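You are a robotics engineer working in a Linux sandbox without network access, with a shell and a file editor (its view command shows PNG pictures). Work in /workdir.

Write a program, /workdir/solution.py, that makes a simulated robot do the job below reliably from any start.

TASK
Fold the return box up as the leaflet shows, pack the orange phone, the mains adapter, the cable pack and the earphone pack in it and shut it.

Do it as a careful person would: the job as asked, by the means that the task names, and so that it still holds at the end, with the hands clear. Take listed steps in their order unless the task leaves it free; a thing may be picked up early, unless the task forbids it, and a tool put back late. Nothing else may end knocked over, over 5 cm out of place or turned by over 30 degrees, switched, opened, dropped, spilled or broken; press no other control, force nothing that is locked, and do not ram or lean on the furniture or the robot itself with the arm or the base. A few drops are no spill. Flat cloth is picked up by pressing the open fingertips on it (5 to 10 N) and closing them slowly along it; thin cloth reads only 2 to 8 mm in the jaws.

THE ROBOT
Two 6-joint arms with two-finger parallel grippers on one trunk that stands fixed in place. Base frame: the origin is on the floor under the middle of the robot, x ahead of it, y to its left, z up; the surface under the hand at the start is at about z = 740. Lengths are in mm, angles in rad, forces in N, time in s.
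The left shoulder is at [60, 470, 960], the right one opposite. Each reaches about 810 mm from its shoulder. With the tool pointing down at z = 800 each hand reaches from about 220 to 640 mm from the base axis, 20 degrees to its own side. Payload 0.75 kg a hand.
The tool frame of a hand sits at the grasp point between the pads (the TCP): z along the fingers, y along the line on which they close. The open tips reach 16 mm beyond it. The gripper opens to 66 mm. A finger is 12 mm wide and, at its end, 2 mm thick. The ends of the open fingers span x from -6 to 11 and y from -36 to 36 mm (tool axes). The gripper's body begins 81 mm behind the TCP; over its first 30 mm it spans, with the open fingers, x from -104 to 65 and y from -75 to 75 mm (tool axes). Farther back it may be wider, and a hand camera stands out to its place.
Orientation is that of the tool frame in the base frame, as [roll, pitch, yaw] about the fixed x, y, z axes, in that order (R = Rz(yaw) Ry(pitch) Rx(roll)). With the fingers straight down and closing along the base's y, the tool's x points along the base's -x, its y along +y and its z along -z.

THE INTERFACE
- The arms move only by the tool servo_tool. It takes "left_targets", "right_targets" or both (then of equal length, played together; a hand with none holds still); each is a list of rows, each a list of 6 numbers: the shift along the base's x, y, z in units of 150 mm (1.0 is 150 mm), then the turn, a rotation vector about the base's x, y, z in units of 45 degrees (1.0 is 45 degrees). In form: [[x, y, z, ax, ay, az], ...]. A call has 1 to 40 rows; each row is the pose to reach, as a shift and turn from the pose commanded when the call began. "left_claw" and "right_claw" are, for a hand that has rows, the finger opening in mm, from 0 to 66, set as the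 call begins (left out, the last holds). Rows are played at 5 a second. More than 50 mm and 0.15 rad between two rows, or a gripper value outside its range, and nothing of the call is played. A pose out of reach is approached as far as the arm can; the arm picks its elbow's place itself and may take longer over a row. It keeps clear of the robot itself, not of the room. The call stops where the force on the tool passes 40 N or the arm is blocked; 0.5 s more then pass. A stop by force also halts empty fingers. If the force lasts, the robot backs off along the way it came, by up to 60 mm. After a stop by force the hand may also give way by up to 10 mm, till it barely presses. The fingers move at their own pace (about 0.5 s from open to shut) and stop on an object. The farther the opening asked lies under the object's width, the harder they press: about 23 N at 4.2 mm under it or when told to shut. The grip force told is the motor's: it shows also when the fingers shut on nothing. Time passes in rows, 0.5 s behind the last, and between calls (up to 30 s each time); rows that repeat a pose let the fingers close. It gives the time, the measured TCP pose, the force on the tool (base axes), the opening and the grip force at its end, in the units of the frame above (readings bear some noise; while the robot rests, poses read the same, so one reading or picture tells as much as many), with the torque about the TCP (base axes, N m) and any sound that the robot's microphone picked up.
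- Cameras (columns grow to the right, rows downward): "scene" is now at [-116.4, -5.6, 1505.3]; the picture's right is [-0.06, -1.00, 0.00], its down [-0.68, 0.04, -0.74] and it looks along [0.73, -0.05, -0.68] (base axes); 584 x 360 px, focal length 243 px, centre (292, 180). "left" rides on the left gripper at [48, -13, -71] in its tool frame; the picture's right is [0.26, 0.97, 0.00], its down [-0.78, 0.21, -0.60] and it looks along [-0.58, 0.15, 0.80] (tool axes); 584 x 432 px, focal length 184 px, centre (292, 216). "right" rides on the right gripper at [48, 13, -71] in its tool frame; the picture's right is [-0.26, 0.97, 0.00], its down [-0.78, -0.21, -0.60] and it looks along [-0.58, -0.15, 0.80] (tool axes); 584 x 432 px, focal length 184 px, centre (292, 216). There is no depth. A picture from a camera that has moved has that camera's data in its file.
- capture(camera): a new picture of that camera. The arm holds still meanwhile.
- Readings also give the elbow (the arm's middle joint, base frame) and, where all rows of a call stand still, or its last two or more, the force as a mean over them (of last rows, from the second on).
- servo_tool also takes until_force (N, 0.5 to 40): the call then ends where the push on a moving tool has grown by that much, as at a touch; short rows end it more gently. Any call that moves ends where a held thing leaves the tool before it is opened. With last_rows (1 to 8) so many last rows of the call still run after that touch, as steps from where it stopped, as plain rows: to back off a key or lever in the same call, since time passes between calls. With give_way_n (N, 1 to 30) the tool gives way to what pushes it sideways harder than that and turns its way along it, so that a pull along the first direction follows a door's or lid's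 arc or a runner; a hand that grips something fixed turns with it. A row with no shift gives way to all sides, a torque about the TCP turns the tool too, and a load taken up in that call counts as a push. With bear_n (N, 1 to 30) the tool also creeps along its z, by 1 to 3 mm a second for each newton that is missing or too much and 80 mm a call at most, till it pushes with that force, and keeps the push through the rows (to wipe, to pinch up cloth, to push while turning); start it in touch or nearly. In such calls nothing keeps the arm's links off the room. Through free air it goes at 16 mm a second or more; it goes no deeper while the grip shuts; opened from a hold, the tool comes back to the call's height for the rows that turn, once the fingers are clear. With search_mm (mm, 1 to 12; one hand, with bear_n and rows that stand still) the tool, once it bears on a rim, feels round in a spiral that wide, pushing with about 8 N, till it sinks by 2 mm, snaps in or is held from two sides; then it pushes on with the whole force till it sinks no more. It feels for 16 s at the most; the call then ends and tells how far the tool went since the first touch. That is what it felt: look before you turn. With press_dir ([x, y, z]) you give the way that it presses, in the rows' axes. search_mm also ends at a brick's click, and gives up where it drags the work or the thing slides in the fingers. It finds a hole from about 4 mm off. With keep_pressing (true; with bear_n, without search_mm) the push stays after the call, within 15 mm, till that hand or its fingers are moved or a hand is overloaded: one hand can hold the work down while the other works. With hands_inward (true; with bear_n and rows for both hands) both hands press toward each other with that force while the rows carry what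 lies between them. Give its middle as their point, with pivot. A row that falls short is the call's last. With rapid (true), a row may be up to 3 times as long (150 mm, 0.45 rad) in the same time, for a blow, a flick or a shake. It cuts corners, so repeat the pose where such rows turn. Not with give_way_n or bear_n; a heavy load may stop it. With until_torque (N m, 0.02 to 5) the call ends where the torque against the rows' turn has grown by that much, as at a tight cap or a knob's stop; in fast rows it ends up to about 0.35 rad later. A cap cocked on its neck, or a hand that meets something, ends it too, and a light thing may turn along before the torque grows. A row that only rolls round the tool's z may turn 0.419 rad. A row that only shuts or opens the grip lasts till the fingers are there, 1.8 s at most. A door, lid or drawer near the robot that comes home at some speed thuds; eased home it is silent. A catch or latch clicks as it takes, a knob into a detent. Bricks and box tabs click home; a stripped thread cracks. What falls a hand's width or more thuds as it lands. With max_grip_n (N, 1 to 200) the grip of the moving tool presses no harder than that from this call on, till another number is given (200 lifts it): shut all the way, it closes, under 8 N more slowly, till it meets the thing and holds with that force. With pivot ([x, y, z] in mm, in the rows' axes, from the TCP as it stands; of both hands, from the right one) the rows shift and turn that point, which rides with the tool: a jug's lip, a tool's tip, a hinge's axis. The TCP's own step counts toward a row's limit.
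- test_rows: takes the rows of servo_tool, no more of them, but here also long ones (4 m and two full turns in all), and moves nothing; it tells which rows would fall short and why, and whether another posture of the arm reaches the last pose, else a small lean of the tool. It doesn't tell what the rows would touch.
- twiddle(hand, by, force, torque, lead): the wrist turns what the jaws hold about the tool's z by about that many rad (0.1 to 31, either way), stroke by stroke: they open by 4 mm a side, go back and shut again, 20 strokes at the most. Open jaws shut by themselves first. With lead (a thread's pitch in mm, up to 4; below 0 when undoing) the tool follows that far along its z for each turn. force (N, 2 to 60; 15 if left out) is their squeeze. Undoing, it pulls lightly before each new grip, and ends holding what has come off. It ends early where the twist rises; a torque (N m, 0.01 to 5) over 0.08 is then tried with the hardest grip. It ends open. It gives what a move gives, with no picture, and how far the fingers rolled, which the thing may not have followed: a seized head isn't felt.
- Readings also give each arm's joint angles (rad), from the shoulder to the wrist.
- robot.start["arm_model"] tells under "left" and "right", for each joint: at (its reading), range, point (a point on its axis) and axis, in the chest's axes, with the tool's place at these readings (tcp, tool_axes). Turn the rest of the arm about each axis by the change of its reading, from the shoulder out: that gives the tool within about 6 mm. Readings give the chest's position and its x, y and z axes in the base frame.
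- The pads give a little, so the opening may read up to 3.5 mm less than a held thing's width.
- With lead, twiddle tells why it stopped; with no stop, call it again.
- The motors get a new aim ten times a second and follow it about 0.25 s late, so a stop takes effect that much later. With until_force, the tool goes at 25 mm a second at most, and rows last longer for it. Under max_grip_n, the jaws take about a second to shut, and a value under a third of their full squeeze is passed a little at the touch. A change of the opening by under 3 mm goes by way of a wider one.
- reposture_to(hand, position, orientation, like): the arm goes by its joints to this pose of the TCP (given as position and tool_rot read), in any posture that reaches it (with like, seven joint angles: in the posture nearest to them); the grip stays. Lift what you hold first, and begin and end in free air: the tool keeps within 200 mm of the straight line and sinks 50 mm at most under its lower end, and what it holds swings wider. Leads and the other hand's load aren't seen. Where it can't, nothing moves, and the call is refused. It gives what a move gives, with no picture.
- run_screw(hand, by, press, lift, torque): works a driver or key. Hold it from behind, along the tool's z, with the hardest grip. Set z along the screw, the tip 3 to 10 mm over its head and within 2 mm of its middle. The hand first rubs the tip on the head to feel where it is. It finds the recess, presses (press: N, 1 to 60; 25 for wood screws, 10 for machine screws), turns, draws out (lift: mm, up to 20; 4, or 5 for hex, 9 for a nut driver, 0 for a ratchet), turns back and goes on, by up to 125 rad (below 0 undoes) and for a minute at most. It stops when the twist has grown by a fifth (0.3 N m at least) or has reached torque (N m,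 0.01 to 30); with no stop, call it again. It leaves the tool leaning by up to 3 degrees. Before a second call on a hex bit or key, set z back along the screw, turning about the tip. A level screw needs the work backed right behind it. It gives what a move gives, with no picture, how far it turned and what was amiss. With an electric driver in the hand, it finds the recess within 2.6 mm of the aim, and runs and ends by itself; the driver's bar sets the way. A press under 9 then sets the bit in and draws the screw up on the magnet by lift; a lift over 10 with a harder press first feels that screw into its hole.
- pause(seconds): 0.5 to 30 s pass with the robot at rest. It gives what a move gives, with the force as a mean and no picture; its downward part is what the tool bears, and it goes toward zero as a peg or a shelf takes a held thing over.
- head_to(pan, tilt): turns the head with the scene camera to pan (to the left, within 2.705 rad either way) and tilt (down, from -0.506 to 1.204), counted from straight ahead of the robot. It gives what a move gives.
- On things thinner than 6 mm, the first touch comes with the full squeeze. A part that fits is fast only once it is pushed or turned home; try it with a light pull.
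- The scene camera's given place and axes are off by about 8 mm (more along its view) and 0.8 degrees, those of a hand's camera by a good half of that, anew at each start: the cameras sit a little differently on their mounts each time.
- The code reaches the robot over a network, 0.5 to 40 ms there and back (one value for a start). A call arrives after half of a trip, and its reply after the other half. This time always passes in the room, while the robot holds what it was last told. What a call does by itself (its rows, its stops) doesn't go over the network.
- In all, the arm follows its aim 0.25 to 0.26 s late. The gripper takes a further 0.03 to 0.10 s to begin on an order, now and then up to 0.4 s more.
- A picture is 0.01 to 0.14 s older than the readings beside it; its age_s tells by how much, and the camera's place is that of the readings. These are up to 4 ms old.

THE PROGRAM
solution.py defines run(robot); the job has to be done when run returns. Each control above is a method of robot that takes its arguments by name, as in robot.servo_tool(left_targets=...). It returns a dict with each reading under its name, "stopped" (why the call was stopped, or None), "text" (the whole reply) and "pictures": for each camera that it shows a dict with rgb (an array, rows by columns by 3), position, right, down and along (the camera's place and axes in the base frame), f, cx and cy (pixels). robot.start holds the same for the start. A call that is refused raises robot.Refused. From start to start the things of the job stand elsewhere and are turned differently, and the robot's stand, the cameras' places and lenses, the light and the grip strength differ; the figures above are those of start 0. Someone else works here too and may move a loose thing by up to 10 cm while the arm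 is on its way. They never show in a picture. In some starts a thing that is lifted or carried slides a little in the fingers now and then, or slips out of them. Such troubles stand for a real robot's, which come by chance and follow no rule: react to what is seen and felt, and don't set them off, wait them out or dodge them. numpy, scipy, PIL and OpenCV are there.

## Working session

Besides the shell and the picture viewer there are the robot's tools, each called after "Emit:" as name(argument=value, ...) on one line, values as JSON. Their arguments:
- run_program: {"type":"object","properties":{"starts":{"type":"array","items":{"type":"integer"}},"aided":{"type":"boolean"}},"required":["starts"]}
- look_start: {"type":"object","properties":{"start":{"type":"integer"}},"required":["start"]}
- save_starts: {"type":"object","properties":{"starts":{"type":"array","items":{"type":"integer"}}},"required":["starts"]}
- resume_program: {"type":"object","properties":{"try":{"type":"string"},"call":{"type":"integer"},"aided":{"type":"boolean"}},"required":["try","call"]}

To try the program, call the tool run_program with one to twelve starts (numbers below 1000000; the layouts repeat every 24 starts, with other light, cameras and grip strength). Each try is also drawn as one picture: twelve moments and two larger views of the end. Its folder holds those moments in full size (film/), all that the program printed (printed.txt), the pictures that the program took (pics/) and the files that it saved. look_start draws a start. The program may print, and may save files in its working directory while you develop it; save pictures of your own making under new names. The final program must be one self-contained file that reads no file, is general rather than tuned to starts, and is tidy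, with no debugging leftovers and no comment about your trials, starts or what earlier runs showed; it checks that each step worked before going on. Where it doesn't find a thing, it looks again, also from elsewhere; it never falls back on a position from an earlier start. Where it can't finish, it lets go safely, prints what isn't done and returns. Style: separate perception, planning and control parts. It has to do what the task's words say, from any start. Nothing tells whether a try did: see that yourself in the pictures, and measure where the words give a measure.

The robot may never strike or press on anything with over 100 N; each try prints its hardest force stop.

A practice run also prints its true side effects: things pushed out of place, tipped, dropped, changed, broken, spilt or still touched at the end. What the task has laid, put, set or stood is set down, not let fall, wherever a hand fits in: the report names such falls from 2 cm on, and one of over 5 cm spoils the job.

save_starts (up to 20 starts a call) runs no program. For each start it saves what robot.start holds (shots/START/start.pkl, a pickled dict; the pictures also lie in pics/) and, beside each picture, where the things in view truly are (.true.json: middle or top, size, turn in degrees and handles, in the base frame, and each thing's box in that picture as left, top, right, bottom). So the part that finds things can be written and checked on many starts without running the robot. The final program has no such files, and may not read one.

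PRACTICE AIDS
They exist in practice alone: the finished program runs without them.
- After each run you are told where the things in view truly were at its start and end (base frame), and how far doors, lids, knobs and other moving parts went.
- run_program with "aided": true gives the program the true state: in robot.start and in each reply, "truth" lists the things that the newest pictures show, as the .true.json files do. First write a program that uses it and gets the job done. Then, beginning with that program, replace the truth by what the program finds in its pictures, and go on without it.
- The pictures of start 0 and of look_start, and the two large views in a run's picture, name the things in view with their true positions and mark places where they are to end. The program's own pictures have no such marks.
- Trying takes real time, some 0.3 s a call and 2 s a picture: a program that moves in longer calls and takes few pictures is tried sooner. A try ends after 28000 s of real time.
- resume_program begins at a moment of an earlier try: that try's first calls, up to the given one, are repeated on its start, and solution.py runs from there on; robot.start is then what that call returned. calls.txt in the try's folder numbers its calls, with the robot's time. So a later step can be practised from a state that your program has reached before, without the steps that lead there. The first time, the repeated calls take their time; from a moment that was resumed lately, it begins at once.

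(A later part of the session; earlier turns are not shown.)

```bash
cd /workdir && cat src/job.py && cat src/packer.py && python build.py && python chk.py 109
```

```text
from eyes import *
from folder import *
from packer import *


class Unfinished(Exception):
    """The job cannot go on."""


class Job:
    """The steps in the leaflet's order. Each is checked in the pictures and tried again if it did not take."""

    def __init__(self, robot):
        self.arms = Arms(robot)
        self.eyes = Eyes(robot, self.arms)
        self.hands = Hands(self.arms, self.eyes)
        self.packer = Packer(self.hands)
        self.box, self.folder, self.layout = self.eyes.box, None, None
        self.packed = []

    def review(self):
        """With the hands out of the way, look the box over."""
        self.hands.park()
        if not self.eyes.find_box(5.0):
            raise Unfinished("the box is not in sight")

    def step(self, task, done, work, tries=4, needed=True):
        """Work till done(n) holds; it may ask for less after n tries."""
        for count in range(tries + 1):
            if done(count):
                return
            if count < tries:
                try:
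                    work()
                    self.review()
                except Trouble as trouble:
                    print(f"Trouble while trying to {task}: {trouble}")
                    self.box.mistrust()
                    self.hands.withdraw()
                    self.review()
        if needed:
            raise Unfinished(f"could not {task}")

    def lies_at(self, place, count):
        miss = difference(place, self.box.place)
        return np.linalg.norm(miss[:2]) < 7 + 3 * count and np.degrees(abs(miss[5])) < 3 + 1.5 * count

    def short(self, names, angle):
        return [name for name in names if self.box.angles[name] < angle or not self.box.knows([name])]

    def stands(self, names, angle, slack=3.0):
        return lambda count: not self.short(names, angle - slack * count)

    def find_loose_items(self):
        self.eyes.read_table()
        missing = self.eyes.find_items([name for name in ITEMS if name not in self.packed])
        if missing:
            print("Not in sight:", ", ".join(missing))

    def get_ready(self):
        """Find the blank, and let each hand's camera learn its arm's errors from it."""
        self.hands.park()
        if not self.eyes.find_blank():
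            raise Unfinished("the blank is not in sight")
        for hand in HANDS:
            for pose in survey_poses(hand, apply(self.box.place, [0, 61, 0])):
                self.arms.go({hand: pose}, rest=2)
                self.eyes.look(hand, 0.0)
            self.arms.go({hand: PARKING[hand]})
        self.review()
        self.find_loose_items()
        self.folder = Folder(self.hands)
        self.layout = Layout(self.eyes.table, self.box, self.eyes.items)

    def make_room(self):
        def in_the_way():
            area, items = self.layout.work_area(), self.eyes.items
            return [name for name, pose in items.items() if (footprint(item_corners(name, pose)) & area).any()]

        def is_clear(count):
            if count:
                self.find_loose_items()
            return not in_the_way()

        self.step("make room for the blank", is_clear,
                  lambda: self.packer.set_aside(in_the_way()[0], self.layout.work_area()), 7, needed=False)

    def place_blank(self):
        self.step("lay the blank straight", lambda count: self.lies_at(self.layout.home, count),
                  lambda: self.folder.drag_blank(self.layout.home), needed=False)

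    def keep_blank(self, slack=4):
        if not self.lies_at(self.layout.home, slack):
            self.place_blank()

    def place_box(self, place):
        self.step("slide the box", lambda count: self.lies_at(place, count),
                  lambda: self.folder.slide_box(place), 3, needed=False)

    def fold_sides(self):
        def work():
            self.keep_blank(2)
            self.folder.fold_side(side)

        for side in SIDES:
            self.step(f"fold up the {side} side", self.stands([f"{side} side"], 83), work, 5)

    def fold_ears(self):
        front, back = ([f"{side} {end} ear" for side in SIDES] for end in ("front", "back"))
        self.keep_blank()
        self.step("fold in the back ears", self.stands(back, 84),
                  lambda: self.folder.fold_back_ears(self.short(back, 84)))
        self.step("fold in the front ears", self.stands(front, 72),
                  lambda: self.folder.fold_front_ears(self.short(front, 72)))

    def fold_front(self):
        self.keep_blank()
        self.step("lock the front wall", lambda count: self.folder.clicks() and not self.short(["front wall"], 80),
                  self.folder.fold_front, 4)
        for name, angle in LOCKED.items():
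            self.box.expect(name, angle, FIRM / 2)

    def crease_lid(self):
        self.place_box(self.layout.lid)
        for side in SIDES:
            self.step(f"crease the {side} wing", self.stands([f"{side} wing"], 91, 1.5),
                      lambda: self.folder.crease_wing(side), 5)
        self.step("crease the flap", self.stands(["flap"], 58), self.folder.crease_flap, 5)

    def raise_back(self):
        def work():
            if self.box.angles["back wall"] < 9 and self.short(["flap"], 50):
                self.crease_lid()
                self.place_box(self.layout.closing)
            self.folder.raise_back()

        ears = [f"{side} back ear" for side in SIDES]
        self.place_box(self.layout.closing)
        self.step("square the back ears", self.stands(ears, 89, 2.0),
                  lambda: self.folder.fold_back_ears(self.short(ears, 89)), 2, needed=False)
        self.step("raise the back wall", self.stands(["back wall"], 34, 2.0), work)

    def pack_item(self, name):
        def is_in(count):
            if name in self.packer.spans:
                return True
            self.find_loose_items()
            return name in self.eyes.items and lies_inside(name, self.eyes.items[name], self.box.place, count / 2)

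        def work():
            if name not in self.eyes.items:
                raise Trouble(f"the {name} is not in sight")
            try:
                self.packer.pack(name, nearer_hand(self.eyes.items[name]))
            except TooFar:
                self.packer.set_aside(name, box_footprint([self.box.place], self.box.angles, 50.0))

        self.step(f"pack the {name}", is_in, work, 8)
        self.packed.append(name)

    def pack(self):
        self.place_box(self.layout.packing)
        for name in SLOTS:
            self.pack_item(name)
        self.eyes.items.clear()
        self.place_box(self.layout.closing)

    def shut(self):
        def work():
            self.folder.shut()
            self.review()
            self.folder.inspect_lid()

        self.step("shut the box", lambda count: self.folder.lid_gap < 0.7 * count - 0.1, work)

    STAGES = ("get_ready", "make_room", "place_blank", "fold_sides", "fold_ears", "fold_front", "crease_lid",
              "raise_back", "pack", "shut")


def run(robot):
    job, stages = Job(robot), list(Job.STAGES)
    try:
        while stages:
            getattr(job, stages[0])()
            stages.pop(0)
    except Exception as reason:
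        job.hands.withdraw()
        print(f"Stopped: {reason}. Not done: {', '.join(stages).replace('_', ' ')}.")
    else:
        print("The box is folded, packed and shut.")
from hands import *

LOW_CARRY, OVER_WALL = 30.0, 88.0


class TooFar(Trouble):
    """The arm does not reach the item with the wanted grip."""


class Packer:
    """Picks the items up and sets them down, and carries them no higher than it must."""

    def __init__(self, hands):
        self.hands, self.arms, self.eyes, self.box = hands, hands.arms, hands.eyes, hands.box
        self.spans = {}         # for each item that was seen to lie in its slot, the span in x that it fills

    def move(self, hand, poses, speed=30.0, **options):
        starts = [self.arms[hand].goal] + poses
        self.arms.follow({hand: [p for a, b in zip(starts, poses) for p in line(a, b, speed)]}, **options)

    def pick(self, name, hand, choose):
        """Look at the item from above till it stays where it was seen, then take it. Return the grip."""
        arm, height = self.arms[hand], 85.0
        arm.contact = np.array([TIP_X, 0.0, TIP_Z])
        for _ in range(6):
            pose = self.eyes.items[name]
            grip = choose(name, pose, hand, arm.chain)
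            if grip is None:
                raise TooFar(f"the {name} lies too far out")
            self.move(hand, [raised(grip.tool, height)], claws={hand: WIDE})
            if not self.eyes.see_item(hand, name):
                raise Trouble(f"the {name} is not where it was")
            stayed = np.linalg.norm(self.eyes.items[name][:2, 3] - pose[:2, 3]) < 14
            if stayed and height < 85:
                break
            height = 85.0 if not stayed else 58.0 if in_box(pose) else 38.0
        grip = choose(name, self.eyes.items[name], hand, arm.chain) or grip
        opening = min(WIDE, grip.width + (10 if in_box(pose) else 20))
        self.move(hand, [raised(grip.tool, height - 8)], 10.0, claws={hand: opening})
        self.move(hand, [grip.tool], 8.0, touch=[hand])
        if arm.pose()[2, 3] > grip.tool[2, 3] + 7:
            raise Trouble(f"a finger came down on the {name}")
        self.arms.follow({hand: []}, {hand: 0.0}, touch=[hand], rest=3)
        if abs(arm.opening - grip.width + 1) > 5:
            raise Trouble(f"the {name} is not in the grip")
        self.arms.carrying = True
        self.eyes.items.pop(name)
        return grip

    def holds(self, grip):
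        return self.arms[grip.hand].opening > grip.width - 8

    def carry(self, grip, poses, speed=22.0):
        """Take the item through these poses; if the hand is stopped on the way, set it down where it is."""
        try:
            self.move(grip.hand, [grip.tool_for(pose) for pose in poses], speed)
        except Trouble:
            self.arms.follow({grip.hand: []}, touch=[grip.hand], rest=3)
            if self.holds(grip):
                self.arms.touch_down([grip.hand], 90.0)
            raise
        if not self.holds(grip):
            raise Trouble(f"the {grip.name} slipped out")

    def regauge(self, grip):
        """The item may have slid between the fingers."""
        tool = self.arms[grip.hand].pose()
        held = tool @ grip.in_hand
        slid = self.eyes.see_held(grip.hand, grip.name, upright(*held[:2, 3], heading(held[:3, 0]), held[2, 3]))
        grip.in_hand = grip.in_hand @ frame(None, (slid, 0, 0))

    def put(self, grip, pose):
        hand, arm = grip.hand, self.arms[grip.hand]
        self.carry(grip, [raised(pose, 10.0)], 12.0)
        self.arms.carrying = False
        self.move(hand, [raised(grip.tool_for(pose), -0.5)], 4.0, touch=[hand])
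        self.arms.follow({hand: []}, {hand: arm.opening + 8}, touch=[hand], rest=2)
        self.eyes.items[grip.name] = pose
        self.move(hand, [raised(arm.goal, 60.0)], 14.0)

    def set_aside(self, name, keep_clear):
        """Move an item to the nearest free place outside these ground cells."""
        hand, table = nearer_hand(self.eyes.items[name]), self.eyes.table
        bare = table.bare | (footprint(item_corners(name, self.eyes.items[name]), 20.0) & (clearance(table.top) > 6))
        for other, pose in self.eyes.items.items():
            bare &= ~footprint(item_corners(other, pose), 8.0) | (other == name)
        grip = self.pick(name, hand, any_grip)
        lift = OVER_WALL if in_box(grip.item) else LOW_CARRY
        for_fingers = bare | box_footprint([self.box.place], {}, 20.0)
        spot = free_spot(grip, bare & ~keep_clear, for_fingers, self.arms[hand].chain)
        spot = grip.item if spot is None else spot
        self.carry(grip, [raised(grip.item, lift), raised(spot, lift)])
        self.put(grip, spot)

    def slot(self, name, hand):
        beside = [span for other, span in self.spans.items() if SLOTS[other][0][1] == SLOTS[name][0][1]]
        return slot_pose(name, self.box.place, hand, *beside)

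    def stow(self, name, hand):
        grip = self.pick(name, hand, packing_grip)
        if in_box(grip.item):
            way = [raised(grip.item, LOW_CARRY)]
        else:
            gate = gate_pose(name, self.box.place, hand)
            way = [raised(grip.item, LOW_CARRY), raised(gate, LOW_CARRY), raised(gate, OVER_WALL)]
        self.carry(grip, way + [raised(self.slot(name, hand), OVER_WALL - 35 * (len(way) == 1))])
        self.regauge(grip)
        self.carry(grip, [raised(self.slot(name, hand), 50.0)], 14.0)
        self.put(grip, self.slot(name, hand))

    def pack(self, name, hand):
        """Stow the item and look at it closely; under a wing it would keep the lid open, and is set again."""
        for again in (True, True, False):
            self.stow(name, hand)
            if not self.eyes.see_item(hand, name, 3.5) or not in_box(self.eyes.items[name]):
                return
            pose = self.eyes.items[name]
            print('PLACED', name, span_in_box(name, pose, self.box.place).round(1), span_in_box(name, pose, self.box.place).mean().round(1))  # dev
            if not again or fills_slot(name, pose, self.slot(name, hand), self.box.place):
                self.spans[name] = span_in_box(name, pose, self.box.place)
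                return
2591 lines; 0 over 120
```

```bash
cd /workdir && sed -n 100,245p src/plan.py && cat src/hands.py
```

```text
        lengths = np.cumsum([PANELS[n].length for n in self.names][::-1])[::-1] - margin
        forces = [crease_torque(n, a, r) / length for n, a, r, length in zip(self.names, angles, rest, lengths)]
        return forces[0] if angles[0] < 85 else forces[-1]

    def sweep(self, keys, ramp=RAMP):
        """Push an edge that stands off the table on through the given sets of angles."""
        margin, stances = min(10.0, self.corner(keys[0])[2] + HALF_CARD), []
        for angles in blend(keys, 6.0):
            slope = sum(angles)
            force = self.bending_force(angles, keys[0], margin * (slope > 85)) + np.interp(slope, [125, 150], [0, 3])
            push = self.radial(slope + 90) * force - self.radial(slope) * np.interp(slope, [35, 70], [4.0, 0.0])
            lean = np.interp(slope, [30, 90], [RAMP, ramp])
            stances.append(self.stance(angles, margin, 0, push, lean, self.opening if slope > 45 else WIDE))
        return stances


def plough(edge, start, radius, top, ramp=35.0, force=4.0):
    """The outer fingertip slides in under a raised edge and lifts it on an arc about the first crease."""
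    hinge = PANELS[edge.names[0]].hinge - HALF_CARD * UP + (edge.end @ edge.panel.axis) * edge.panel.axis
    lean = lean_of(edge.outward, ramp, edge.along)
    way = [(r, 0.0, -2 * edge.outward) for r in np.arange(start, radius, -4.0)]
    way += [(radius, a, edge.radial(a + 90) * force) for a in np.r_[np.arange(0, top - 2, 6.0), top]]
    return [Stance(hinge + r * edge.radial(a), lean, edge.panel.axis, edge.outward, WIDE, push, True)
            for r, a, push in way]


def ear_swing(name, side_angle, rest, top, height=22.0, radius=46.0):
    """Shut fingers swing an ear in about its upright crease."""
    panel = PANELS[name]
    sign, end = np.sign(panel.hinge[:2])
    spot = np.array([sign * (99 + height), panel.hinge[1], 0.0]) + panel.outward * radius
    rows, lean = [], 35.0 if end > 0 else 20.0
    for angle in np.r_[np.arange(min(rest, 75) - 16, top - 3, 9.0), top]:
        place = folded({panel.parent: side_angle, name: angle})[name]
        rows.append(Stance(apply(place, spot) - place[:3, 2] * np.interp(angle, [0, 90], [14, 7]), (0, end * lean), EY))
    return rows


def side_push(side):
    """Shut fingers push a side wall upright from outside."""
    sign = SIDES[side]
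    return [Stance((sign * x, -35, 38), (0, -25), EY) for x in (128, 120, 112, 106, 102, 100)]


def on_inner_wall(keys):
    """The inner fingertip bears on the inner wall, so far from its crease; the outer one backs the front wall."""
    stances = []
    for *angles, radius in blend(keys, 8.0):
        place, slope = folded(dict(zip(FRONT, angles)))["inner wall"], sum(angles) - 180
        tip = apply(place, [0, -130 - radius, -HALF_CARD]) - np.interp(slope, [-45, 0], [2, 0]) * EY
        lean = np.interp(slope, [0, 60], [26, 2]) if radius > 31 else 26.0
        opening = 52.0 if radius < 31 or slope < 0 else 4 * np.ceil((tip[1] + 77) / np.cos(np.radians(lean)) / 4)
        force = 75 / (radius + 7) if angles[0] > 86 else 2.5 * (len(stances) > 0)
        stances.append(Stance(tip, (0, -lean), EX, EY, opening, force * place[:3, 2]))
    return stances


def roll_over(rest):
    """Roll the inner wall over the ears.

    Bearing far from the creases spares the front wall; but if the wall top's crease is not the more bent of the two,
    it only gives when the finger bears close by.
    """
    wall, top = rest[0], min(0.4 * (rest[1] + rest[2]), 15.0)
    inner = rest[1] + rest[2] - top
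    close = np.interp(rest[1] - rest[2], [-30, -5, 6], [3, 13, 26])
    return on_inner_wall([(wall, top, inner, close), (88, top + 6, inner, close), (89, 48, inner + 2, close),
                          (89, 54, inner + 4, 32), (89, 92, min(inner + 8, 50), 32), (89, 95, 55, 32)])


def roll_again(wall):
    """With the inner wall over the ears already, the outer fingertip raises the front wall and the inner comes down."""
    places = [folded({"front wall": angle})["front wall"] for (angle,) in blend([[wall - 6], [89]], 5.0)]
    rows = [Stance(apply(place, [0, -109, -HALF_CARD]), (0, -42), EX, -EY, 62.0, 2.0 * place[:3, 2])
            for place in places]
    rows += [rows[-1].but(lean=(0, -lean), opening=opening) for lean, opening in ((34, 56.0), (26, 50.0), (20, 44.0))]
    return rows + on_inner_wall([(89, 55, 60, 32), (89, 75, 55, 37), (89, 95, 55, 40)])


def reach_behind(top):
    """The inner fingertip slides down the inner wall to the base, just beyond the wall's lower edge."""
    return [Stance((0, y, z), (0, 3), EX, EY, 32.0) for y, z in ((-48, 17), (-47, 12), (-46, 7), (-46, 3)) if z < top]


def pinch_wall():
    """The outer finger stays on the front wall while the inner one draws the tabs over the base."""
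    keys = ((26, 3), (22, 3), (18, 6), (14, 10), (10, 15), (10, 20))
    return [Stance((0, -76, z), (0, 3), EX, -EY, opening) for opening, z in keys]


def wall_grip(opening=34.0):
    """The fingers astride the finished front wall, which serves as a handle."""
    return Stance((0, -70.5, 24), (5, 0), EX, opening=opening, fixed=True)


def lid_point(back, lid, x, along, depth=-HALF_CARD):
    """A point so far along the lid from its hinge, and so deep under its middle plane."""
    return apply(folded({"back wall": back, "lid": lid})["lid"], [x, 123 + along, depth])


def on_flap(back, flap, opening, pull=0.0):
    """The fingers astride the flap; a pull keeps the lid in line with the back wall."""
    place = folded({"back wall": back, "flap": flap})["flap"]
    tip = apply(place, [0, 276, 0]) + pull * rot([np.radians(back), 0, 0])[:, 1]
    return Stance(tip, (8, 90 - back - flap), EX, opening=opening)


def push_lid(keys, along=122.0):
    """Shut fingers push the lid's back through the given angles of the back wall and the lid."""
    return [Stance(lid_point(b, l, 0, along, -5.0), (0, 44), EY) for b, l in blend(keys, 7.0)]


def tip_lid(wall, lid):
    """Raise the back wall and tip the lid over. Pushed high up, a bent lid would land its wings on the ears."""
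    if lid > 30:
        keys = ((wall - 6, lid, 8), (92, lid, 8), (91, lid + 6, 30), (90, 62, 55), (89, 67, 55))
    else:
        keys = ((wall - 6, lid, 110), (92, 24, 110), (92, 30, 90), (91, 38, 90), (91, 45, 70), (90, 52, 55),
                (89, 67, 55))
    scale = np.array([1, 1, 0.4])
    return [push_lid([(b, l)], along)[0] for b, l, along in blend(keys * scale, 8.0) / scale]


def backstop(end):
    """Both fingertips stand against the front wall (-1) or the back wall (1) from outside."""
    return Stance((0, end * 81, 28), (0, end * 38), EY, opening=WIDE)


def spanning(inner, outer, push=0.0):
    """The fingertips at two points of the box's middle plane, the outer one toward the front."""
    span = inner - outer
    lean = -np.degrees(np.arctan2(span[2], span[1]))
    return Stance(outer, (0, lean), EX, -EY, np.linalg.norm(span), (0, push, -push))


def astride_corner(lid, flap, gap=0.0, push=0.0):
    """One fingertip lies on the lid and one on the flap, on either side of their crease."""
    flap_place = folded({"back wall": 89, "lid": lid, "flap": flap})["flap"]
    return spanning(lid_point(89, lid, 0, 114, -HALF_CARD - gap), apply(flap_place, [0, 284, -HALF_CARD - gap]), push)


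def lower_lid():
    """The inner fingertip keeps the lid down and lowers it, while the outer one leaves the flap over the front wall."""
    keys = ((80, -31, -17), (80, -39, -11), (81, -48, -4), (82, -57, 0), (85, -57, 0), (88, -57, 0), (91, -57, 0))
    tips = [(lid_point(89, lid, 0, 112), (0, y, z)) for lid, y, z in keys]
    return [spanning(inner, inner + span).but(push=-2 * UP) for inner, span in tips]
from ctl import *
from layout import *


class Hands:
    """Plays stances, given in the box's frame, on the two arms."""

    def __init__(self, arms, eyes):
        self.arms, self.eyes, self.box = arms, eyes, eyes.box
        self.level = {hand: 0.0 for hand in HANDS}
        self.stance = {}
        self.holder, self.press = None, np.zeros(3)

    def pose(self, hand, stance, place=None):
        arm = self.arms[hand]
        pose, arm.contact = stance.pose(self.box.place if place is None else place, hand)
        return raised(pose, self.level[hand])

    def tip(self, hand):
        """Where the working fingertip is, in the box's frame."""
        arm = self.arms[hand]
        point = np.array([arm.contact[0], np.sign(arm.contact[1]) * arm.opening / 2, arm.contact[2]])
        return apply(inverse(self.box.place) @ arm.pose(), point) - self.level[hand] * UP

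    def look(self, hand, shift=3.0):
        if self.eyes.look(hand, shift) is False:
            raise Trouble("the box is not where it was")

    def nudge(self, hand, shifts, claw=None, **options):
        self.arms.nudge(hand, np.array(shifts, float) @ self.box.place[:3, :3].T, claw, **options)

    def set_fingers(self, hand, opening, rows=3, **options):
        self.nudge(hand, np.zeros((rows, 3)), opening, **options)
        self.stance[hand] = self.stance[hand].but(opening=opening)

    def play(self, stances, rest=1, touch=()):
        """One row for each stance. A hand that holds the blank leans against the other's push."""
        stances = dict(stances)
        if self.holder and self.holder not in stances:
            (rows,), hold = stances.values(), self.stance[self.holder]
            stances[self.holder] = [hold.but(push=self.press - 0.7 * s.push * [1, 1, 0]) for s in rows]
        count = max(len(row) for row in stances.values())
        cuts = [i for i in range(1, count) if any(row[i].opening != row[i - 1].opening for row in stances.values())]
        for first, end in zip([0] + cuts, cuts + [count]):
            part = {h: row[first:end] for h, row in stances.items()}
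            paths = {h: [] if h == self.holder else [self.pose(h, s) for s in row] for h, row in part.items()}
            push = {h: [self.box.place[:3, :3] @ s.push for s in row] for h, row in part.items()}
            claws = {h: row[0].opening for h, row in part.items() if row[0].opening != self.stance[h].opening}
            self.stance.update({h: row[-1] for h, row in part.items()})
            self.arms.follow(paths, claws, push, touch, rest if end == count else 0)

    def work(self, hand, stances, group=4):
        """Play stances in touch with the card, with a short halt after every few."""
        for first in range(0, len(stances), group):
            self.play({hand: stances[first:first + group]}, rest=0, touch=[hand])

    def guide(self, hand, stances, press=14.0, shove=10.0):
        """Play row by row, and lean against whatever keeps the fingertip off its path."""
        arm, axes, extra = self.arms[hand], self.box.place[:3, :3], np.zeros(3)
        for stance in stances:
            self.play({hand: [stance.but(push=stance.push + axes.T @ extra)]}, rest=0, touch=[hand])
            error = apply(arm.goal, arm.contact) - apply(arm.pose(), arm.contact)
            stiffness = np.linalg.inv(arm.compliance())
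            if (extra + 0.6 * stiffness @ error)[2] < -press:
                error[2] = 0.0
            extra = np.clip(extra + 0.6 * stiffness @ error, [-shove, -shove, -press], [shove, shove, 4.0])

    def go(self, stances, speed=30.0, **options):
        claws = {h: s.opening for h, s in stances.items() if s.opening != self.stance[h].opening}
        self.stance.update(stances)
        self.arms.go({h: self.pose(h, s) for h, s in stances.items()}, speed, claws=claws, **options)

    def ease(self):
        """The holding hand lets up by degrees, so that it does not drag the blank."""
        arm, self.holder = self.arms[self.holder], None
        arm.settle()
        self.arms.follow({arm.hand: []}, push={arm.hand: [arm.push * part for part in (0.8, 0.6, 0.45, 0.3, 0.15, 0)]},
                         touch=[arm.hand], rest=5)

    def rise(self, hands, height):
        """Raise the hands till their lowest fingertips are at least that far over the table."""
        if self.holder in hands:
            self.ease()
        lows = {h: apply(self.arms[h].goal, block(TIP_X, (-WIDE / 2, WIDE / 2), TIP_Z))[:, 2].min() for h in hands}
        lifts = {h: TABLE_Z + height - low for h, low in lows.items()}
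        goals = {h: raised(self.arms[h].goal, lift) for h, lift in lifts.items() if lift > 1}
        if goals:
            self.arms.go(goals, 20.0)

    def travel(self, stances, height=85.0, speed=12.0):
        """Up, across and down again to the stances, without their push."""
        self.rise(stances, height)
        overs = {h: self.pose(h, s.but(max(0.0, height - s.tip[2]) * UP)) for h, s in stances.items()}
        self.arms.go(overs, claws={h: s.opening for h, s in stances.items()})
        self.stance.update(stances)
        if any(s.tip[2] < height for s in stances.values()):
            self.go(stances, speed)

    def approach(self, hand, stance, over, height=85.0):
        """Go to so many mm over a stance and look at the box from there."""
        self.travel({hand: stance.but(over * UP)}, height)
        self.look(hand)

    def land(self, stances, depth=16.0):
        """From just above, bring the fingertips down on what lies at the stances."""
        self.go({h: s.but(7 * UP) for h, s in stances.items()}, 6.0)
        for hand in self.arms.touch_down(list(stances), depth):
            wanted = self.pose(hand, stances[hand])
            error = (apply(self.arms[hand].pose(), self.arms[hand].contact) - apply(wanted, self.arms[hand].contact))[2]
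            if error + self.level[hand] > 9:
                raise Trouble("a finger came down on something")
            self.level[hand] = float(np.clip(self.level[hand] + error, -4, 4))

    def hold(self, hand, stance, press=23.0):
        """Press the blank down with one hand; the push stays till that hand is moved."""
        self.travel({hand: stance.but(22 * UP)})
        self.land({hand: stance})
        arm, push = self.arms[hand], 0.8 * press
        for _ in range(4):
            self.arms.follow({hand: []}, push={hand: -push * UP}, rest=2)
            lack = press - arm.force[2]
            if abs(lack) < 2.5:
                break
            push = min(push + 1.2 * lack, 2 * press)
        self.holder, self.press, self.stance[hand] = hand, arm.push, stance
        self.box.loosen(4.0)

    def park(self):
        """Take both hands out of the scene camera's way."""
        if self.holder:
            self.rise([h for h in HANDS if h != self.holder], 100.0)
        self.rise(HANDS, 100.0)
        self.arms.go(PARKING, 45.0, claws={hand: WIDE for hand in HANDS}, max_grip_n=200)
        self.level = {hand: 0.0 for hand in HANDS}

    def withdraw(self):
        """After trouble: let go, draw both hands back along their fingers and park them."""
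        self.holder, self.arms.carrying = None, False
        for _ in range(4):
            try:
                for arm in self.arms.arm.values():
                    arm.settle()
                    claws = {arm.hand: min(arm.opening + 10, WIDE)} if arm.grip > 3 and arm.opening > 1.5 else {}
                    self.arms.follow({arm.hand: []}, claws, touch=[arm.hand], rest=2, max_grip_n=200)
                    if arm.goal[2, 3] < TABLE_Z + 150:
                        self.arms.go({arm.hand: arm.goal @ frame(None, (0, 0, -45))}, 10.0)
                return self.park()
            except Trouble as trouble:
                print("While drawing back:", trouble)
```

View /workdir/v/a.png

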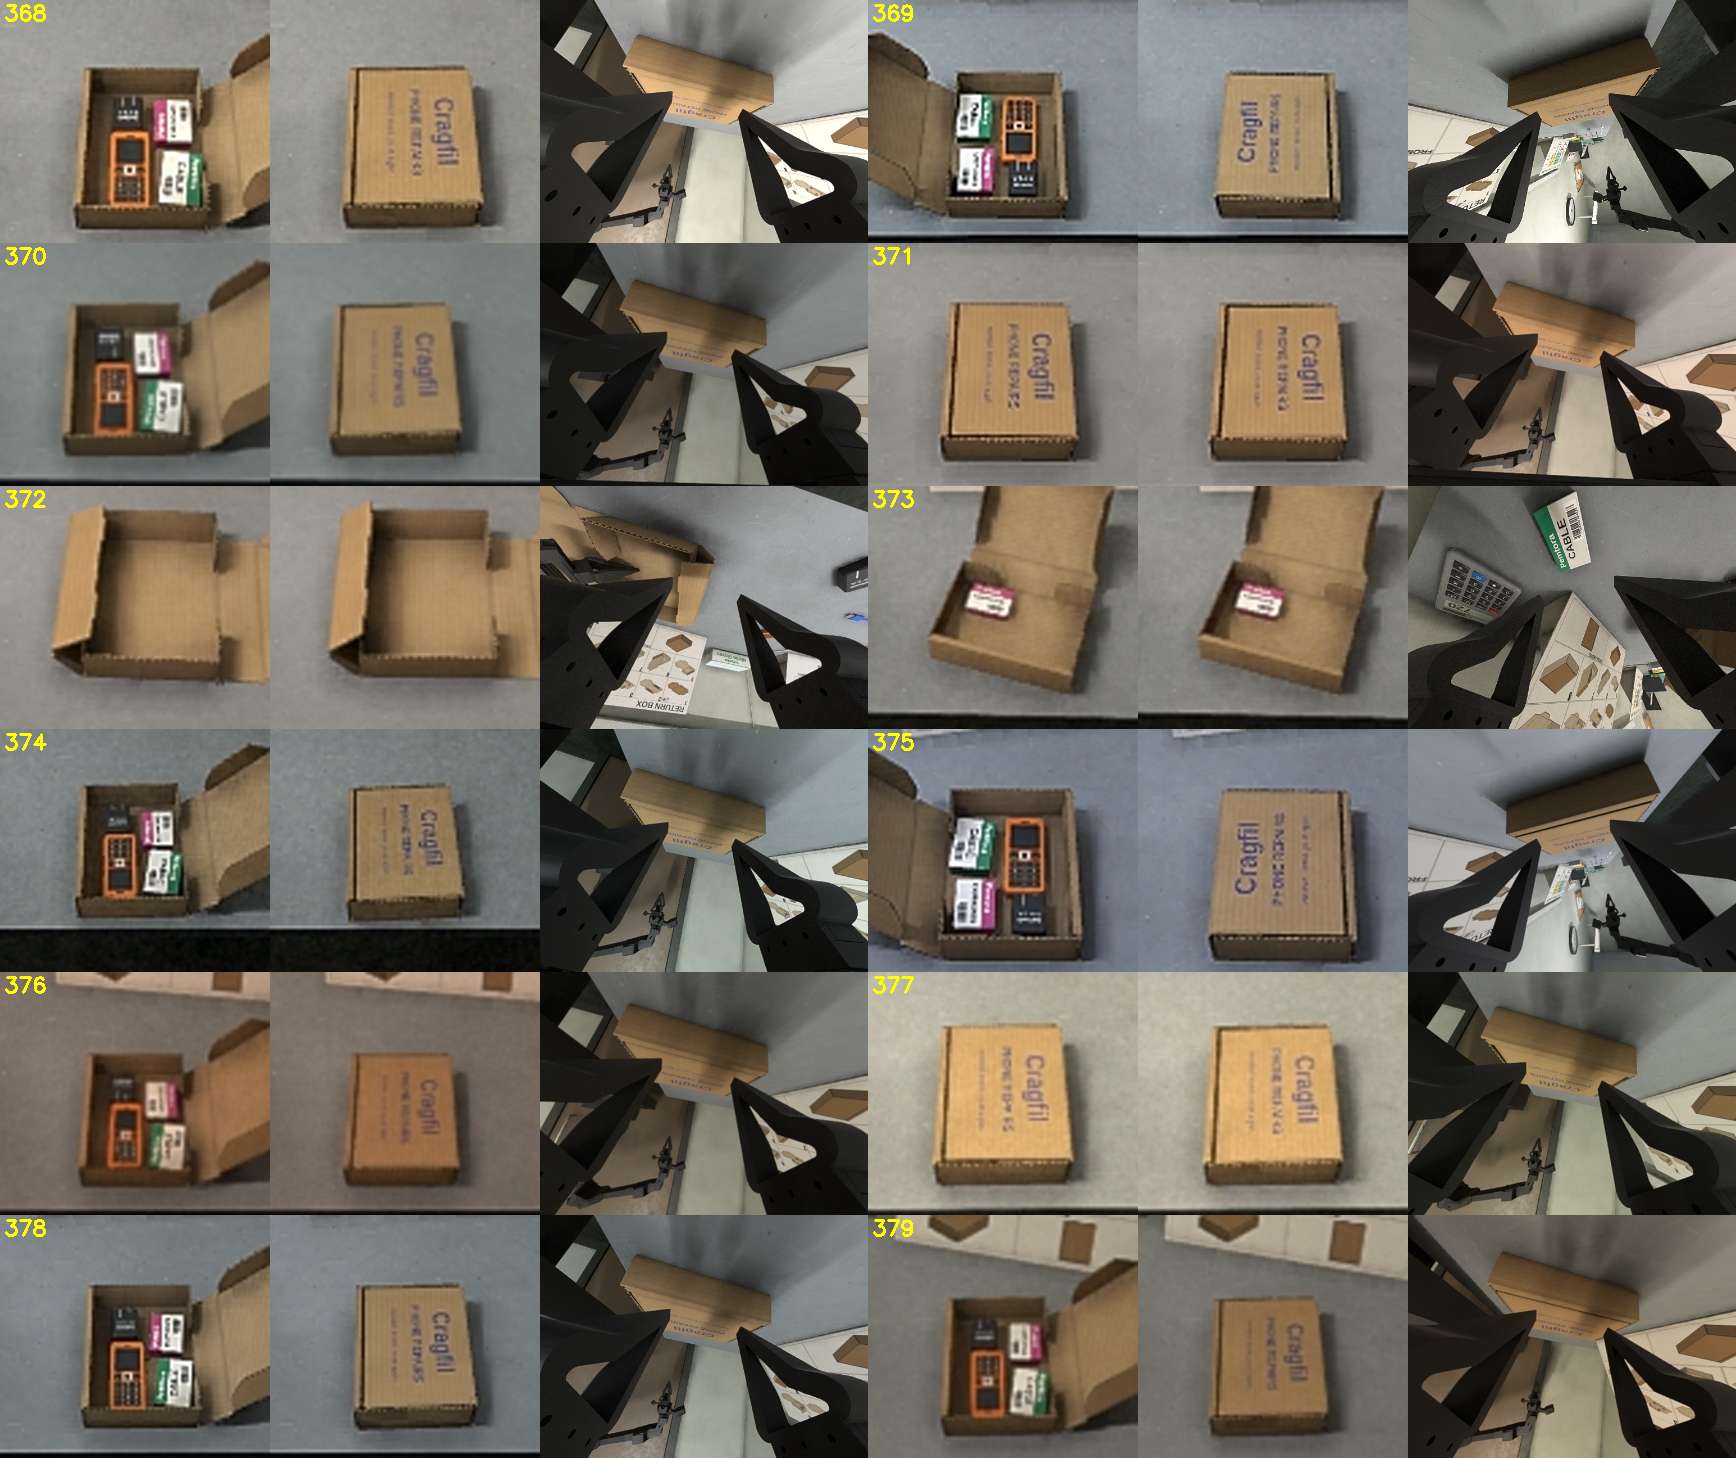

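```bash
cd /workdir && cat chk.py tr.py src/devrun.py dev_solution.py; ls runs | tail -30; python tr.py 109_start372 414 500 right FW WT IW 2>&1 | head -100
```

```text
import sys,glob,cv2,numpy as np,os,json
run=sys.argv[1]; rows=[]
for d in sorted(glob.glob(f'runs/{run}_*')):
    pics=sorted(glob.glob(d+'/pics/*.png'),key=lambda p:int(os.path.basename(p).split('_')[0]))
    scenes=[p for p in pics if 'scene' in p]; hands=[p for p in pics if 'scene' not in p]
    def crop(p):
        j=json.load(open(p[:-4]+'.json')); im=cv2.imread(p)
        c=np.array([380,0,770.])-np.array(j['position']); z=c@j['along']; u,v=j['cx']+j['f']*(c@j['right'])/z,j['cy']+j['f']*(c@j['down'])/z
        u,v=int(u),int(v); return cv2.resize(im[v-50:v+40,u-50:u+50],None,fx=2.7,fy=2.7,interpolation=cv2.INTER_CUBIC)
    a=crop(scenes[-3]); b=crop(scenes[-1]); c=cv2.resize(cv2.imread(hands[-1]),(328,243))
    r=np.hstack([a,b,c]); cv2.putText(r,d[-3:],(4,20),0,0.7,(0,255,255),2); rows.append(r)
if len(rows)%2: rows.append(rows[0]*0)
cv2.imwrite('v/a.png',np.vstack([np.hstack(rows[i:i+2]) for i in range(0,len(rows),2)]))
"""tr.py RUN a b names: per-call tool pos in box frame"""
from rp import *
st,calls,looks=load(sys.argv[1]); a,b=int(sys.argv[2]),int(sys.argv[3]); h=sys.argv[4]; names=[n for n in CREASES if abbr(n) in sys.argv[5:] or n in sys.argv[5:]]
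ch=Chain(pickle.load(open('/workdir/shots/0/start.pkl','rb')),h) if 'arm_model' not in st else Chain(st,h)
for n,name,w,r,ang,place in calls:
    if a<=n<=b and name!='capture':
        lk=[l for l in looks if l['n']<=n] or looks[:1]; lk=lk[-1]; s=lk.get('after',lk['snap']['state']); off=s[Tracker.JOINTS[h]]
        q=ch.solve(read_pose(r,h),np.array(r[h+'_joint angles'])[ch.used])[0]; T=ch.forward(q+off)[0]
        est=frame(rot(UP*(s[38]-np.pi/2))@np.diag([lk['snap']['mirror'],1,1]),[*s[36:38],741.5]); e=est[:3,3]-lk['true'].place[:3,3]
        P=inverse(frame(place[:3,:3],place[:3,3]+e))@T; w_=r[h+'_gripper_width']
        tips=apply(P,[[4,-w_/2,16],[4,w_/2,16]]); F=place[:3,:3].T@np.array(r[h+'_contact_force'])
        print(n,w.split('>')[-1][:10],*[','.join(f'{x:.0f}' for x in t) for t in (tips if w_>3 else tips[:1])],f'w{w_:.0f} F',','.join(f'{x:.0f}' for x in F),'/'.join(f'{ang[k]:.0f}' for k in names),('t%.1f,%.1f'%tuple(apply(folded(ang)['inner wall'],[0,-176.3,0])[1:]) if 'inner wall' in names else ''),f'b{place[0,3]:.0f},{place[1,3]:.0f}')
from devjob import *
from see import FIRM
import job as J, eyes as E, things, copy, traceback
np.set_printoptions(precision=1,suppress=True,linewidth=250)
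class Log:
    def __init__(s,robot): s.r=robot; s.start=robot.start; s.Refused=robot.Refused; s.n=0; s.B=TrueBox(); s.B.update(robot.start); s.calls=[]; s.looks=[]; s.clock=0; s.last=robot.start
    def __getattr__(s,name):
        f=getattr(s.r,name)
        def call(**kw):
            r=f(**kw); s.n+=1; s.B.update(r); s.clock=r.get('clock',s.clock); s.last=r
            s.calls.append((s.n,name,where(),{k:v for k,v in r.items() if k not in('pictures','text','truth')},dict(s.B.angles),s.B.place))
            if r.get('stopped'): say(f'  !{s.n} STOP',r['stopped'][:90],where())
            if r.get('heard'): say(f'  !{s.n} heard',r['heard'],where())
            if 'out of reach' in r.get('text',''): say(f'  !{s.n} OOR',[x for x in r['text'].split('\n') if 'out of reach' in x][0][-110:],where())
            return r
        return call
def where(): return '>'.join([f.name for f in traceback.extract_stack() if f.filename.endswith(('folder.py','packer.py'))][-2:])
L=None
def diff(box):
    B=L.B
    if B.place is None: return ''
    d=box.place[:2,3]-B.place[:2,3]; a=np.degrees(np.cross(B.place[:3,1],box.place[:3,1])[2]); out=[f'e{d[0]:.0f},{d[1]:.0f},{a:.1f}']
    for n,v in box.angles.items():
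        t=B.angles[n]; sp=box.spread(n)
        if abs(v-t-ERR.get(n,0))>4 or sp>box.KNOWN and not UNK.get(n) or abs(t-SHOWN.get(n,0))>2.5 or UNK.get(n) and sp<box.KNOWN: out.append(f"{abbr(n)}{t:.0f}{'' if n in B.seen else '?'}:{v:.0f}"+(f'~{sp:.0f}' if sp>3 else '')); SHOWN[n]=t; ERR[n]=v-t; UNK[n]=sp>box.KNOWN
    return ' '.join(out)
SHOWN,ERR,UNK={},{},{}
_take,_follow,_search,_step,_held=E.Eyes.take,E.Eyes.follow_box,E.Eyes.search,J.Job.step,E.Eyes.see_held
def take(s,camera):
    b=s.box; snap=dict(mounts=b.mounts,edge=b.outline.table_edge,state=b.state.copy(),doubt=b.doubt.copy(),mirror=b.mirror,greys=dict(b.greys),fits=dict(b.finger_fits),items=dict(s.items),arms={h:(a.q,a.offsets,a.opening,a.free) for h,a in s.arms.arm.items()})
    v=_take(s,camera); p=dict(L.last['pictures'][camera]); p['rgb']=cv2.imencode('.png',p['rgb'])[1]
    L.looks.append(dict(n=L.n,camera=camera,snap=snap,pic=p,true=copy.deepcopy(L.B),where=where())); return v
def follow(s,view,shift):
    s.box.note=None; r=_follow(s,view,shift); L.looks[-1].update(shift=shift,after=s.box.state.copy()); f=s.box.fit
    say(f"  {L.n}{view.camera[0]} {f.count}/{f.share:.2f}{ {True:'',False:' FAIL',None:' none'}[r]}",diff(s.box),where().split('>')[-1]); return r
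def ierr(name,P):
    t=L.B.items.get(name)
    if not t or P is None: return str(P is not None)
    yaw=np.radians(t['yaw']+90*(t['size'][1]>t['size'][0])); a=(np.degrees(heading(P[:3,0])-yaw)+90)%180-90; d=P[:2,3]-t['centre'][:2]
    return f"{t['centre']} t{t['tilt']} e{d[0]:.0f},{d[1]:.0f},{a:.0f}".replace('.0','')
def search(s,view,name,within=True):
    r=_search(s,view,name,within); t=L.B.items.get(name)
    if view.camera!='scene' or not r or (t and np.linalg.norm(s.items[name][:2,3]-t['centre'][:2])>18): say('    item',name[:5],view.camera[0],ierr(name,s.items[name]) if r else 'NOT FOUND',getattr(view,'note',''))
    return r
def held(s,hand,name,pose):
    r=_held(s,hand,name,pose); say('    held',name[:5],'guess',ierr(name,pose),f'z{pose[2,3]+ITEMS[name][2]/2:.0f} slid',r); return r
def step(s,task,done,work,*a,**k):
    def w(): say(f'- {task} @{L.n}'); work()
    return _step(s,task,done,w,*a,**k)
E.Eyes.take,E.Eyes.follow_box,E.Eyes.search,J.Job.step,E.Eyes.see_held=take,follow,search,step,held
import packer as PK; PK.print=lambda *a: say('   ',*a,'true',apply(inverse(L.B.place),L.B.items[a[1]]['centre']).round(1))
_insp=J.Folder.inspect_lid
def insp(s): _insp(s); say(f'    lid gap {s.lid_gap:.1f} true',round(180-L.B.angles['lid']-L.B.angles['back wall'],1),'lid' in L.B.seen)
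J.Folder.inspect_lid=insp
import hands as H; J.print=H.print=lambda *a: say('  !!',*a)
def attach(job,r): job.arms.robot=job.eyes.robot=r
def make(last=None,extra=None):
    def run(robot):
        global L
        L=Log(robot); stages=list(J.Job.STAGES); first=0; SHOWN.clear(); ERR.clear(); UNK.clear()
        if os.path.exists('/workdir/from.txt'):
            r,name,*loose=open('/workdir/from.txt').read().split()
            job,L.n,L.B=pickle.load(open(glob.glob('/workdir/runs/'+r+'*')[0]+f'/{name}.snap','rb')); attach(job,L); job.box.__dict__.setdefault('last_known',job.box.angles); job.packer.__dict__.setdefault('spans',{}); job.folder.__dict__.setdefault('lid_gap',180.); job.eyes.__dict__.setdefault('last_seen',{}); job.eyes.__dict__.setdefault('ruled_out',{}); job.folder.rolled=float(loose[1]) if loose[1:] else 0.0; job.box.greys={k:(g if isinstance(g,tuple) else (g,0.)) for k,g in job.box.greys.items()}; first=stages.index(name)+1
            if first>stages.index('fold_front'): [job.box.expect(k,a,FIRM/2) for k,a in LOCKED.items()]
            if loose:
                L.n=int(loose[0]); c=[c for c in pickle.load(open(glob.glob('/workdir/runs/'+r+'*')[0]+'/log.pkl','rb'))[1] if c[0]<=L.n][-1]; L.B.angles=dict(c[4]); L.B.place=c[5]; L.B.update(robot.start); job.hands.holder=None; J.Job.keep_blank=lambda *a: None
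                for a in job.arms.arm.values(): a.read(robot.start); a.lose_track()
                for k,a in L.B.angles.items(): job.box.expect(k,a,3.0)
                job.box.moved_to(L.B.place,10.)
                if name=='fold_ears': job.folder.doubt_front()
                job.review()
        else: job=J.Job(L)
        try:
            for name in stages[first:stages.index(last)+1 if last else None]:
                getattr(job,name)()
                if name=='get_ready': say('edge',round(job.layout.edge),'home',job.layout.home[0,3],'lid',job.layout.lid[0,3])
                say('==',name,'call',L.n,f'clock {L.clock:.0f}',L.B if L.B.place is not None else '')
                attach(job,None); pickle.dump((job,L.n,L.B),open(f'{name}.snap','wb')); attach(job,L)
            if extra: extra(job,L)
        except Exception: say(traceback.format_exc(-3))
        finally:
            if L.B.place is not None: say('END',L.B); say('END',*[f"{n[:3]}{apply(inverse(L.B.place),t['centre']).round()}" for n,t in L.B.items.items() if n in ITEMS])
            st={k:v for k,v in robot.start.items()}; pickle.dump((st,L.calls,L.looks),open('log.pkl','wb'))
            if 'truth' in robot.start and 'dry' not in os.getcwd(): robot.head_to(pan=2.0,tilt=-0.5)
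    return run
import sys; sys.path.insert(0,'/workdir/src')
import devrun
run=devrun.make()
105_start352
106_start408
106_start409
106_start410
106_start411
106_start412
106_start413
106_start414
106_start415
106_start416
106_start417
106_start418
106_start419
107_start416
108_start416
109_start368
109_start369
109_start370
109_start371
109_start372
109_start373
109_start374
109_start375
109_start376
109_start377
109_start378
109_start379
110_start372
111_start372
x081_start111
Traceback (most recent call last):
  File "/workdir/tr.py", line 3, in <module>
    st,calls,looks=load(sys.argv[1]); a,b=int(sys.argv[2]),int(sys.argv[3]); h=sys.argv[4]; names=[n for n in CREASES if abbr(n) in sys.argv[5:] or n in sys.argv[5:]]
                   ~~~~^^^^^^^^^^^^^
  File "/workdir/rp.py", line 8, in load
    d=sorted(glob.glob(f'/workdir/runs/{run}*'))[0]; return pickle.load(open(d+'/log.pkl','rb'))
                                                                        ~~~~^^^^^^^^^^^^^^^^^^^
FileNotFoundError: [Errno 2] No such file or directory: '/workdir/runs/109_start372/log.pkl'
```

```bash
cd /workdir && cat src/blank.py | sed -n 1,70p; cat rp.py | head -20; grep -n "" runs/111_start372/printed.txt | head -30
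```

```text
from kin import *

TABLE_Z = 740.0
HALF_CARD = 1.5
CREASE_RATE = 1.85      # N mm for each rad and each mm of crease
CREASE_KEEPS = 0.62     # the part of a held fold that stays
CREASE_PLAY = 15.0      # degrees that a crease bends without taking a set
EX, EY = np.eye(3)[:2]
SIDES = {"near": 1, "far": -1}
ITEMS = {"orange phone": (108.0, 46.0, 16.0), "mains adapter": (50.0, 38.0, 22.0),
         "cable pack": (70.0, 46.0, 20.0), "earphone pack": (62.0, 44.0, 19.0)}


class Panel:
    """One panel of the blank, in the flat blank's frame: x to the near side, y to the lid."""

    def __init__(self, parent, hinge, outward, outline):
        self.parent = parent
        self.hinge = np.array([*hinge, 0.0])
        self.outward = np.array([*outward, 0.0])
        self.axis = np.cross(self.outward, UP)
        self.outline = np.array(outline, float)
        corners = np.c_[self.outline, np.zeros(len(outline))] - self.hinge
        self.length = float((corners @ self.outward).max())
        self.width = float(np.ptp(corners @ self.axis))


def both_halves(half):
    return half + [(-x, y) for x, y in reversed(half)]


def cut_blank():
    panels = {
        "base": Panel(None, (0, 0), (0, 1), both_halves([(99, -74), (99, 74)])),
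        "front wall": Panel("base", (0, -74), (0, -1), both_halves([(100.5, -123), (100.5, -74)])),
        "wall top": Panel("front wall", (0, -123), (0, -1), both_halves([(96.5, -130), (96.5, -123)])),
        "inner wall": Panel("wall top", (0, -130), (0, -1), both_halves([(94, -176.3), (96.5, -130)])),
        "back wall": Panel("base", (0, 74), (0, 1), both_halves([(99, 74), (99, 123)])),
        "lid": Panel("back wall", (0, 123), (0, 1), both_halves([(94.5, 123), (94.5, 261)])),
        "flap": Panel("lid", (0, 261), (0, 1), both_halves([(89.5, 261), (78.5, 301)])),
    }
    parts = {
        "side": ("base", (99, 0), (1, 0), [(99, -70.75), (148.6, -70.75), (148.6, 70.75), (99, 70.75)]),
        "front ear": ("side", (124, -70.75), (0, -1),
                      [(102.3, -129.7), (136.5, -129.7), (147, -109), (147, -70.75), (102.3, -70.75)]),
        "back ear": ("side", (124, 70.75), (0, 1),
                     [(102.3, 70.75), (147, 70.75), (147, 107.5), (136.5, 126.7), (102.3, 126.7)]),
        "wing": ("lid", (94.5, 192), (1, 0), [(94.5, 129.5), (103, 132), (111, 137.5), (118, 145), (124, 153.5),
                                              (136, 174), (136, 238.5), (94.5, 254)]),
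    }
    for side, sign in SIDES.items():
        for name, (parent, hinge, outward, outline) in parts.items():
            flip = np.array([sign, 1])
            parent = f"{side} side" if parent == "side" else parent
            panels[f"{side} {name}"] = Panel(parent, flip * hinge, flip * outward, (flip * np.array(outline))[::sign])
    return panels


PANELS = cut_blank()
FRONT = ["front wall", "wall top", "inner wall"]
CREASES = [name for name, panel in PANELS.items() if panel.parent]
LOCKED = {"front wall": 90.0, "wall top": 84.0, "inner wall": 96.0, "near side": 89.0, "far side": 89.0,
          "near front ear": 90.0, "far front ear": 90.0}
TABS = (36.0, 73.0)     # the span in x of the inner wall's tabs


def carried_by(name):
    """The panel and all that hang on it."""
    return [name] + [n for child, panel in PANELS.items() if panel.parent == name for n in carried_by(child)]

"""replay looks: rp.py RUN n [n ...]  -> v/a.png"""
import sys,pickle,glob; sys.path.insert(0,'/workdir/src')
from devjob import *
import eyes as E, ctl
from eyes import *
np.set_printoptions(precision=2,suppress=True,linewidth=200)
def load(run):
    d=sorted(glob.glob(f'/workdir/runs/{run}*'))[0]; return pickle.load(open(d+'/log.pkl','rb'))
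class R: 
    def __init__(s,start): s.start=start
def setup(log,n):
    st,calls,looks=log; lk=[l for l in looks if l['n']==n][0]; sn=lk['snap']
    if 'pictures' not in st or 'left' not in st['pictures']: st=pickle.load(open('/workdir/shots/0/start.pkl','rb'))
    arms=ctl.Arms(R(st)); e=Eyes(R(st),arms); b=e.box
    b.state,b.doubt,b.mirror,b.greys,b.finger_fits=sn['state'].copy(),sn['doubt'].copy(),sn['mirror'],dict(sn['greys']),dict(sn['fits']); e.items=dict(sn['items'])
    if 'mounts' in sn: b.mounts=sn['mounts']; b.outline.table_edge=sn['edge']
    for h,(q,o,w,f) in sn['arms'].items(): a=arms[h]; a.q,a.offsets,a.opening,a.free=q,o,w,f
    b.greys={k:(g if isinstance(g,tuple) else (g,0.)) for k,g in b.greys.items()}
    p=dict(lk['pic']); p['rgb']=cv2.imdecode(p['rgb'],1)
    v=b.view(lk['camera'],p,[item_corners(k,P,2.) for k,P in e.items.items()]); v.raw=p['rgb']
```

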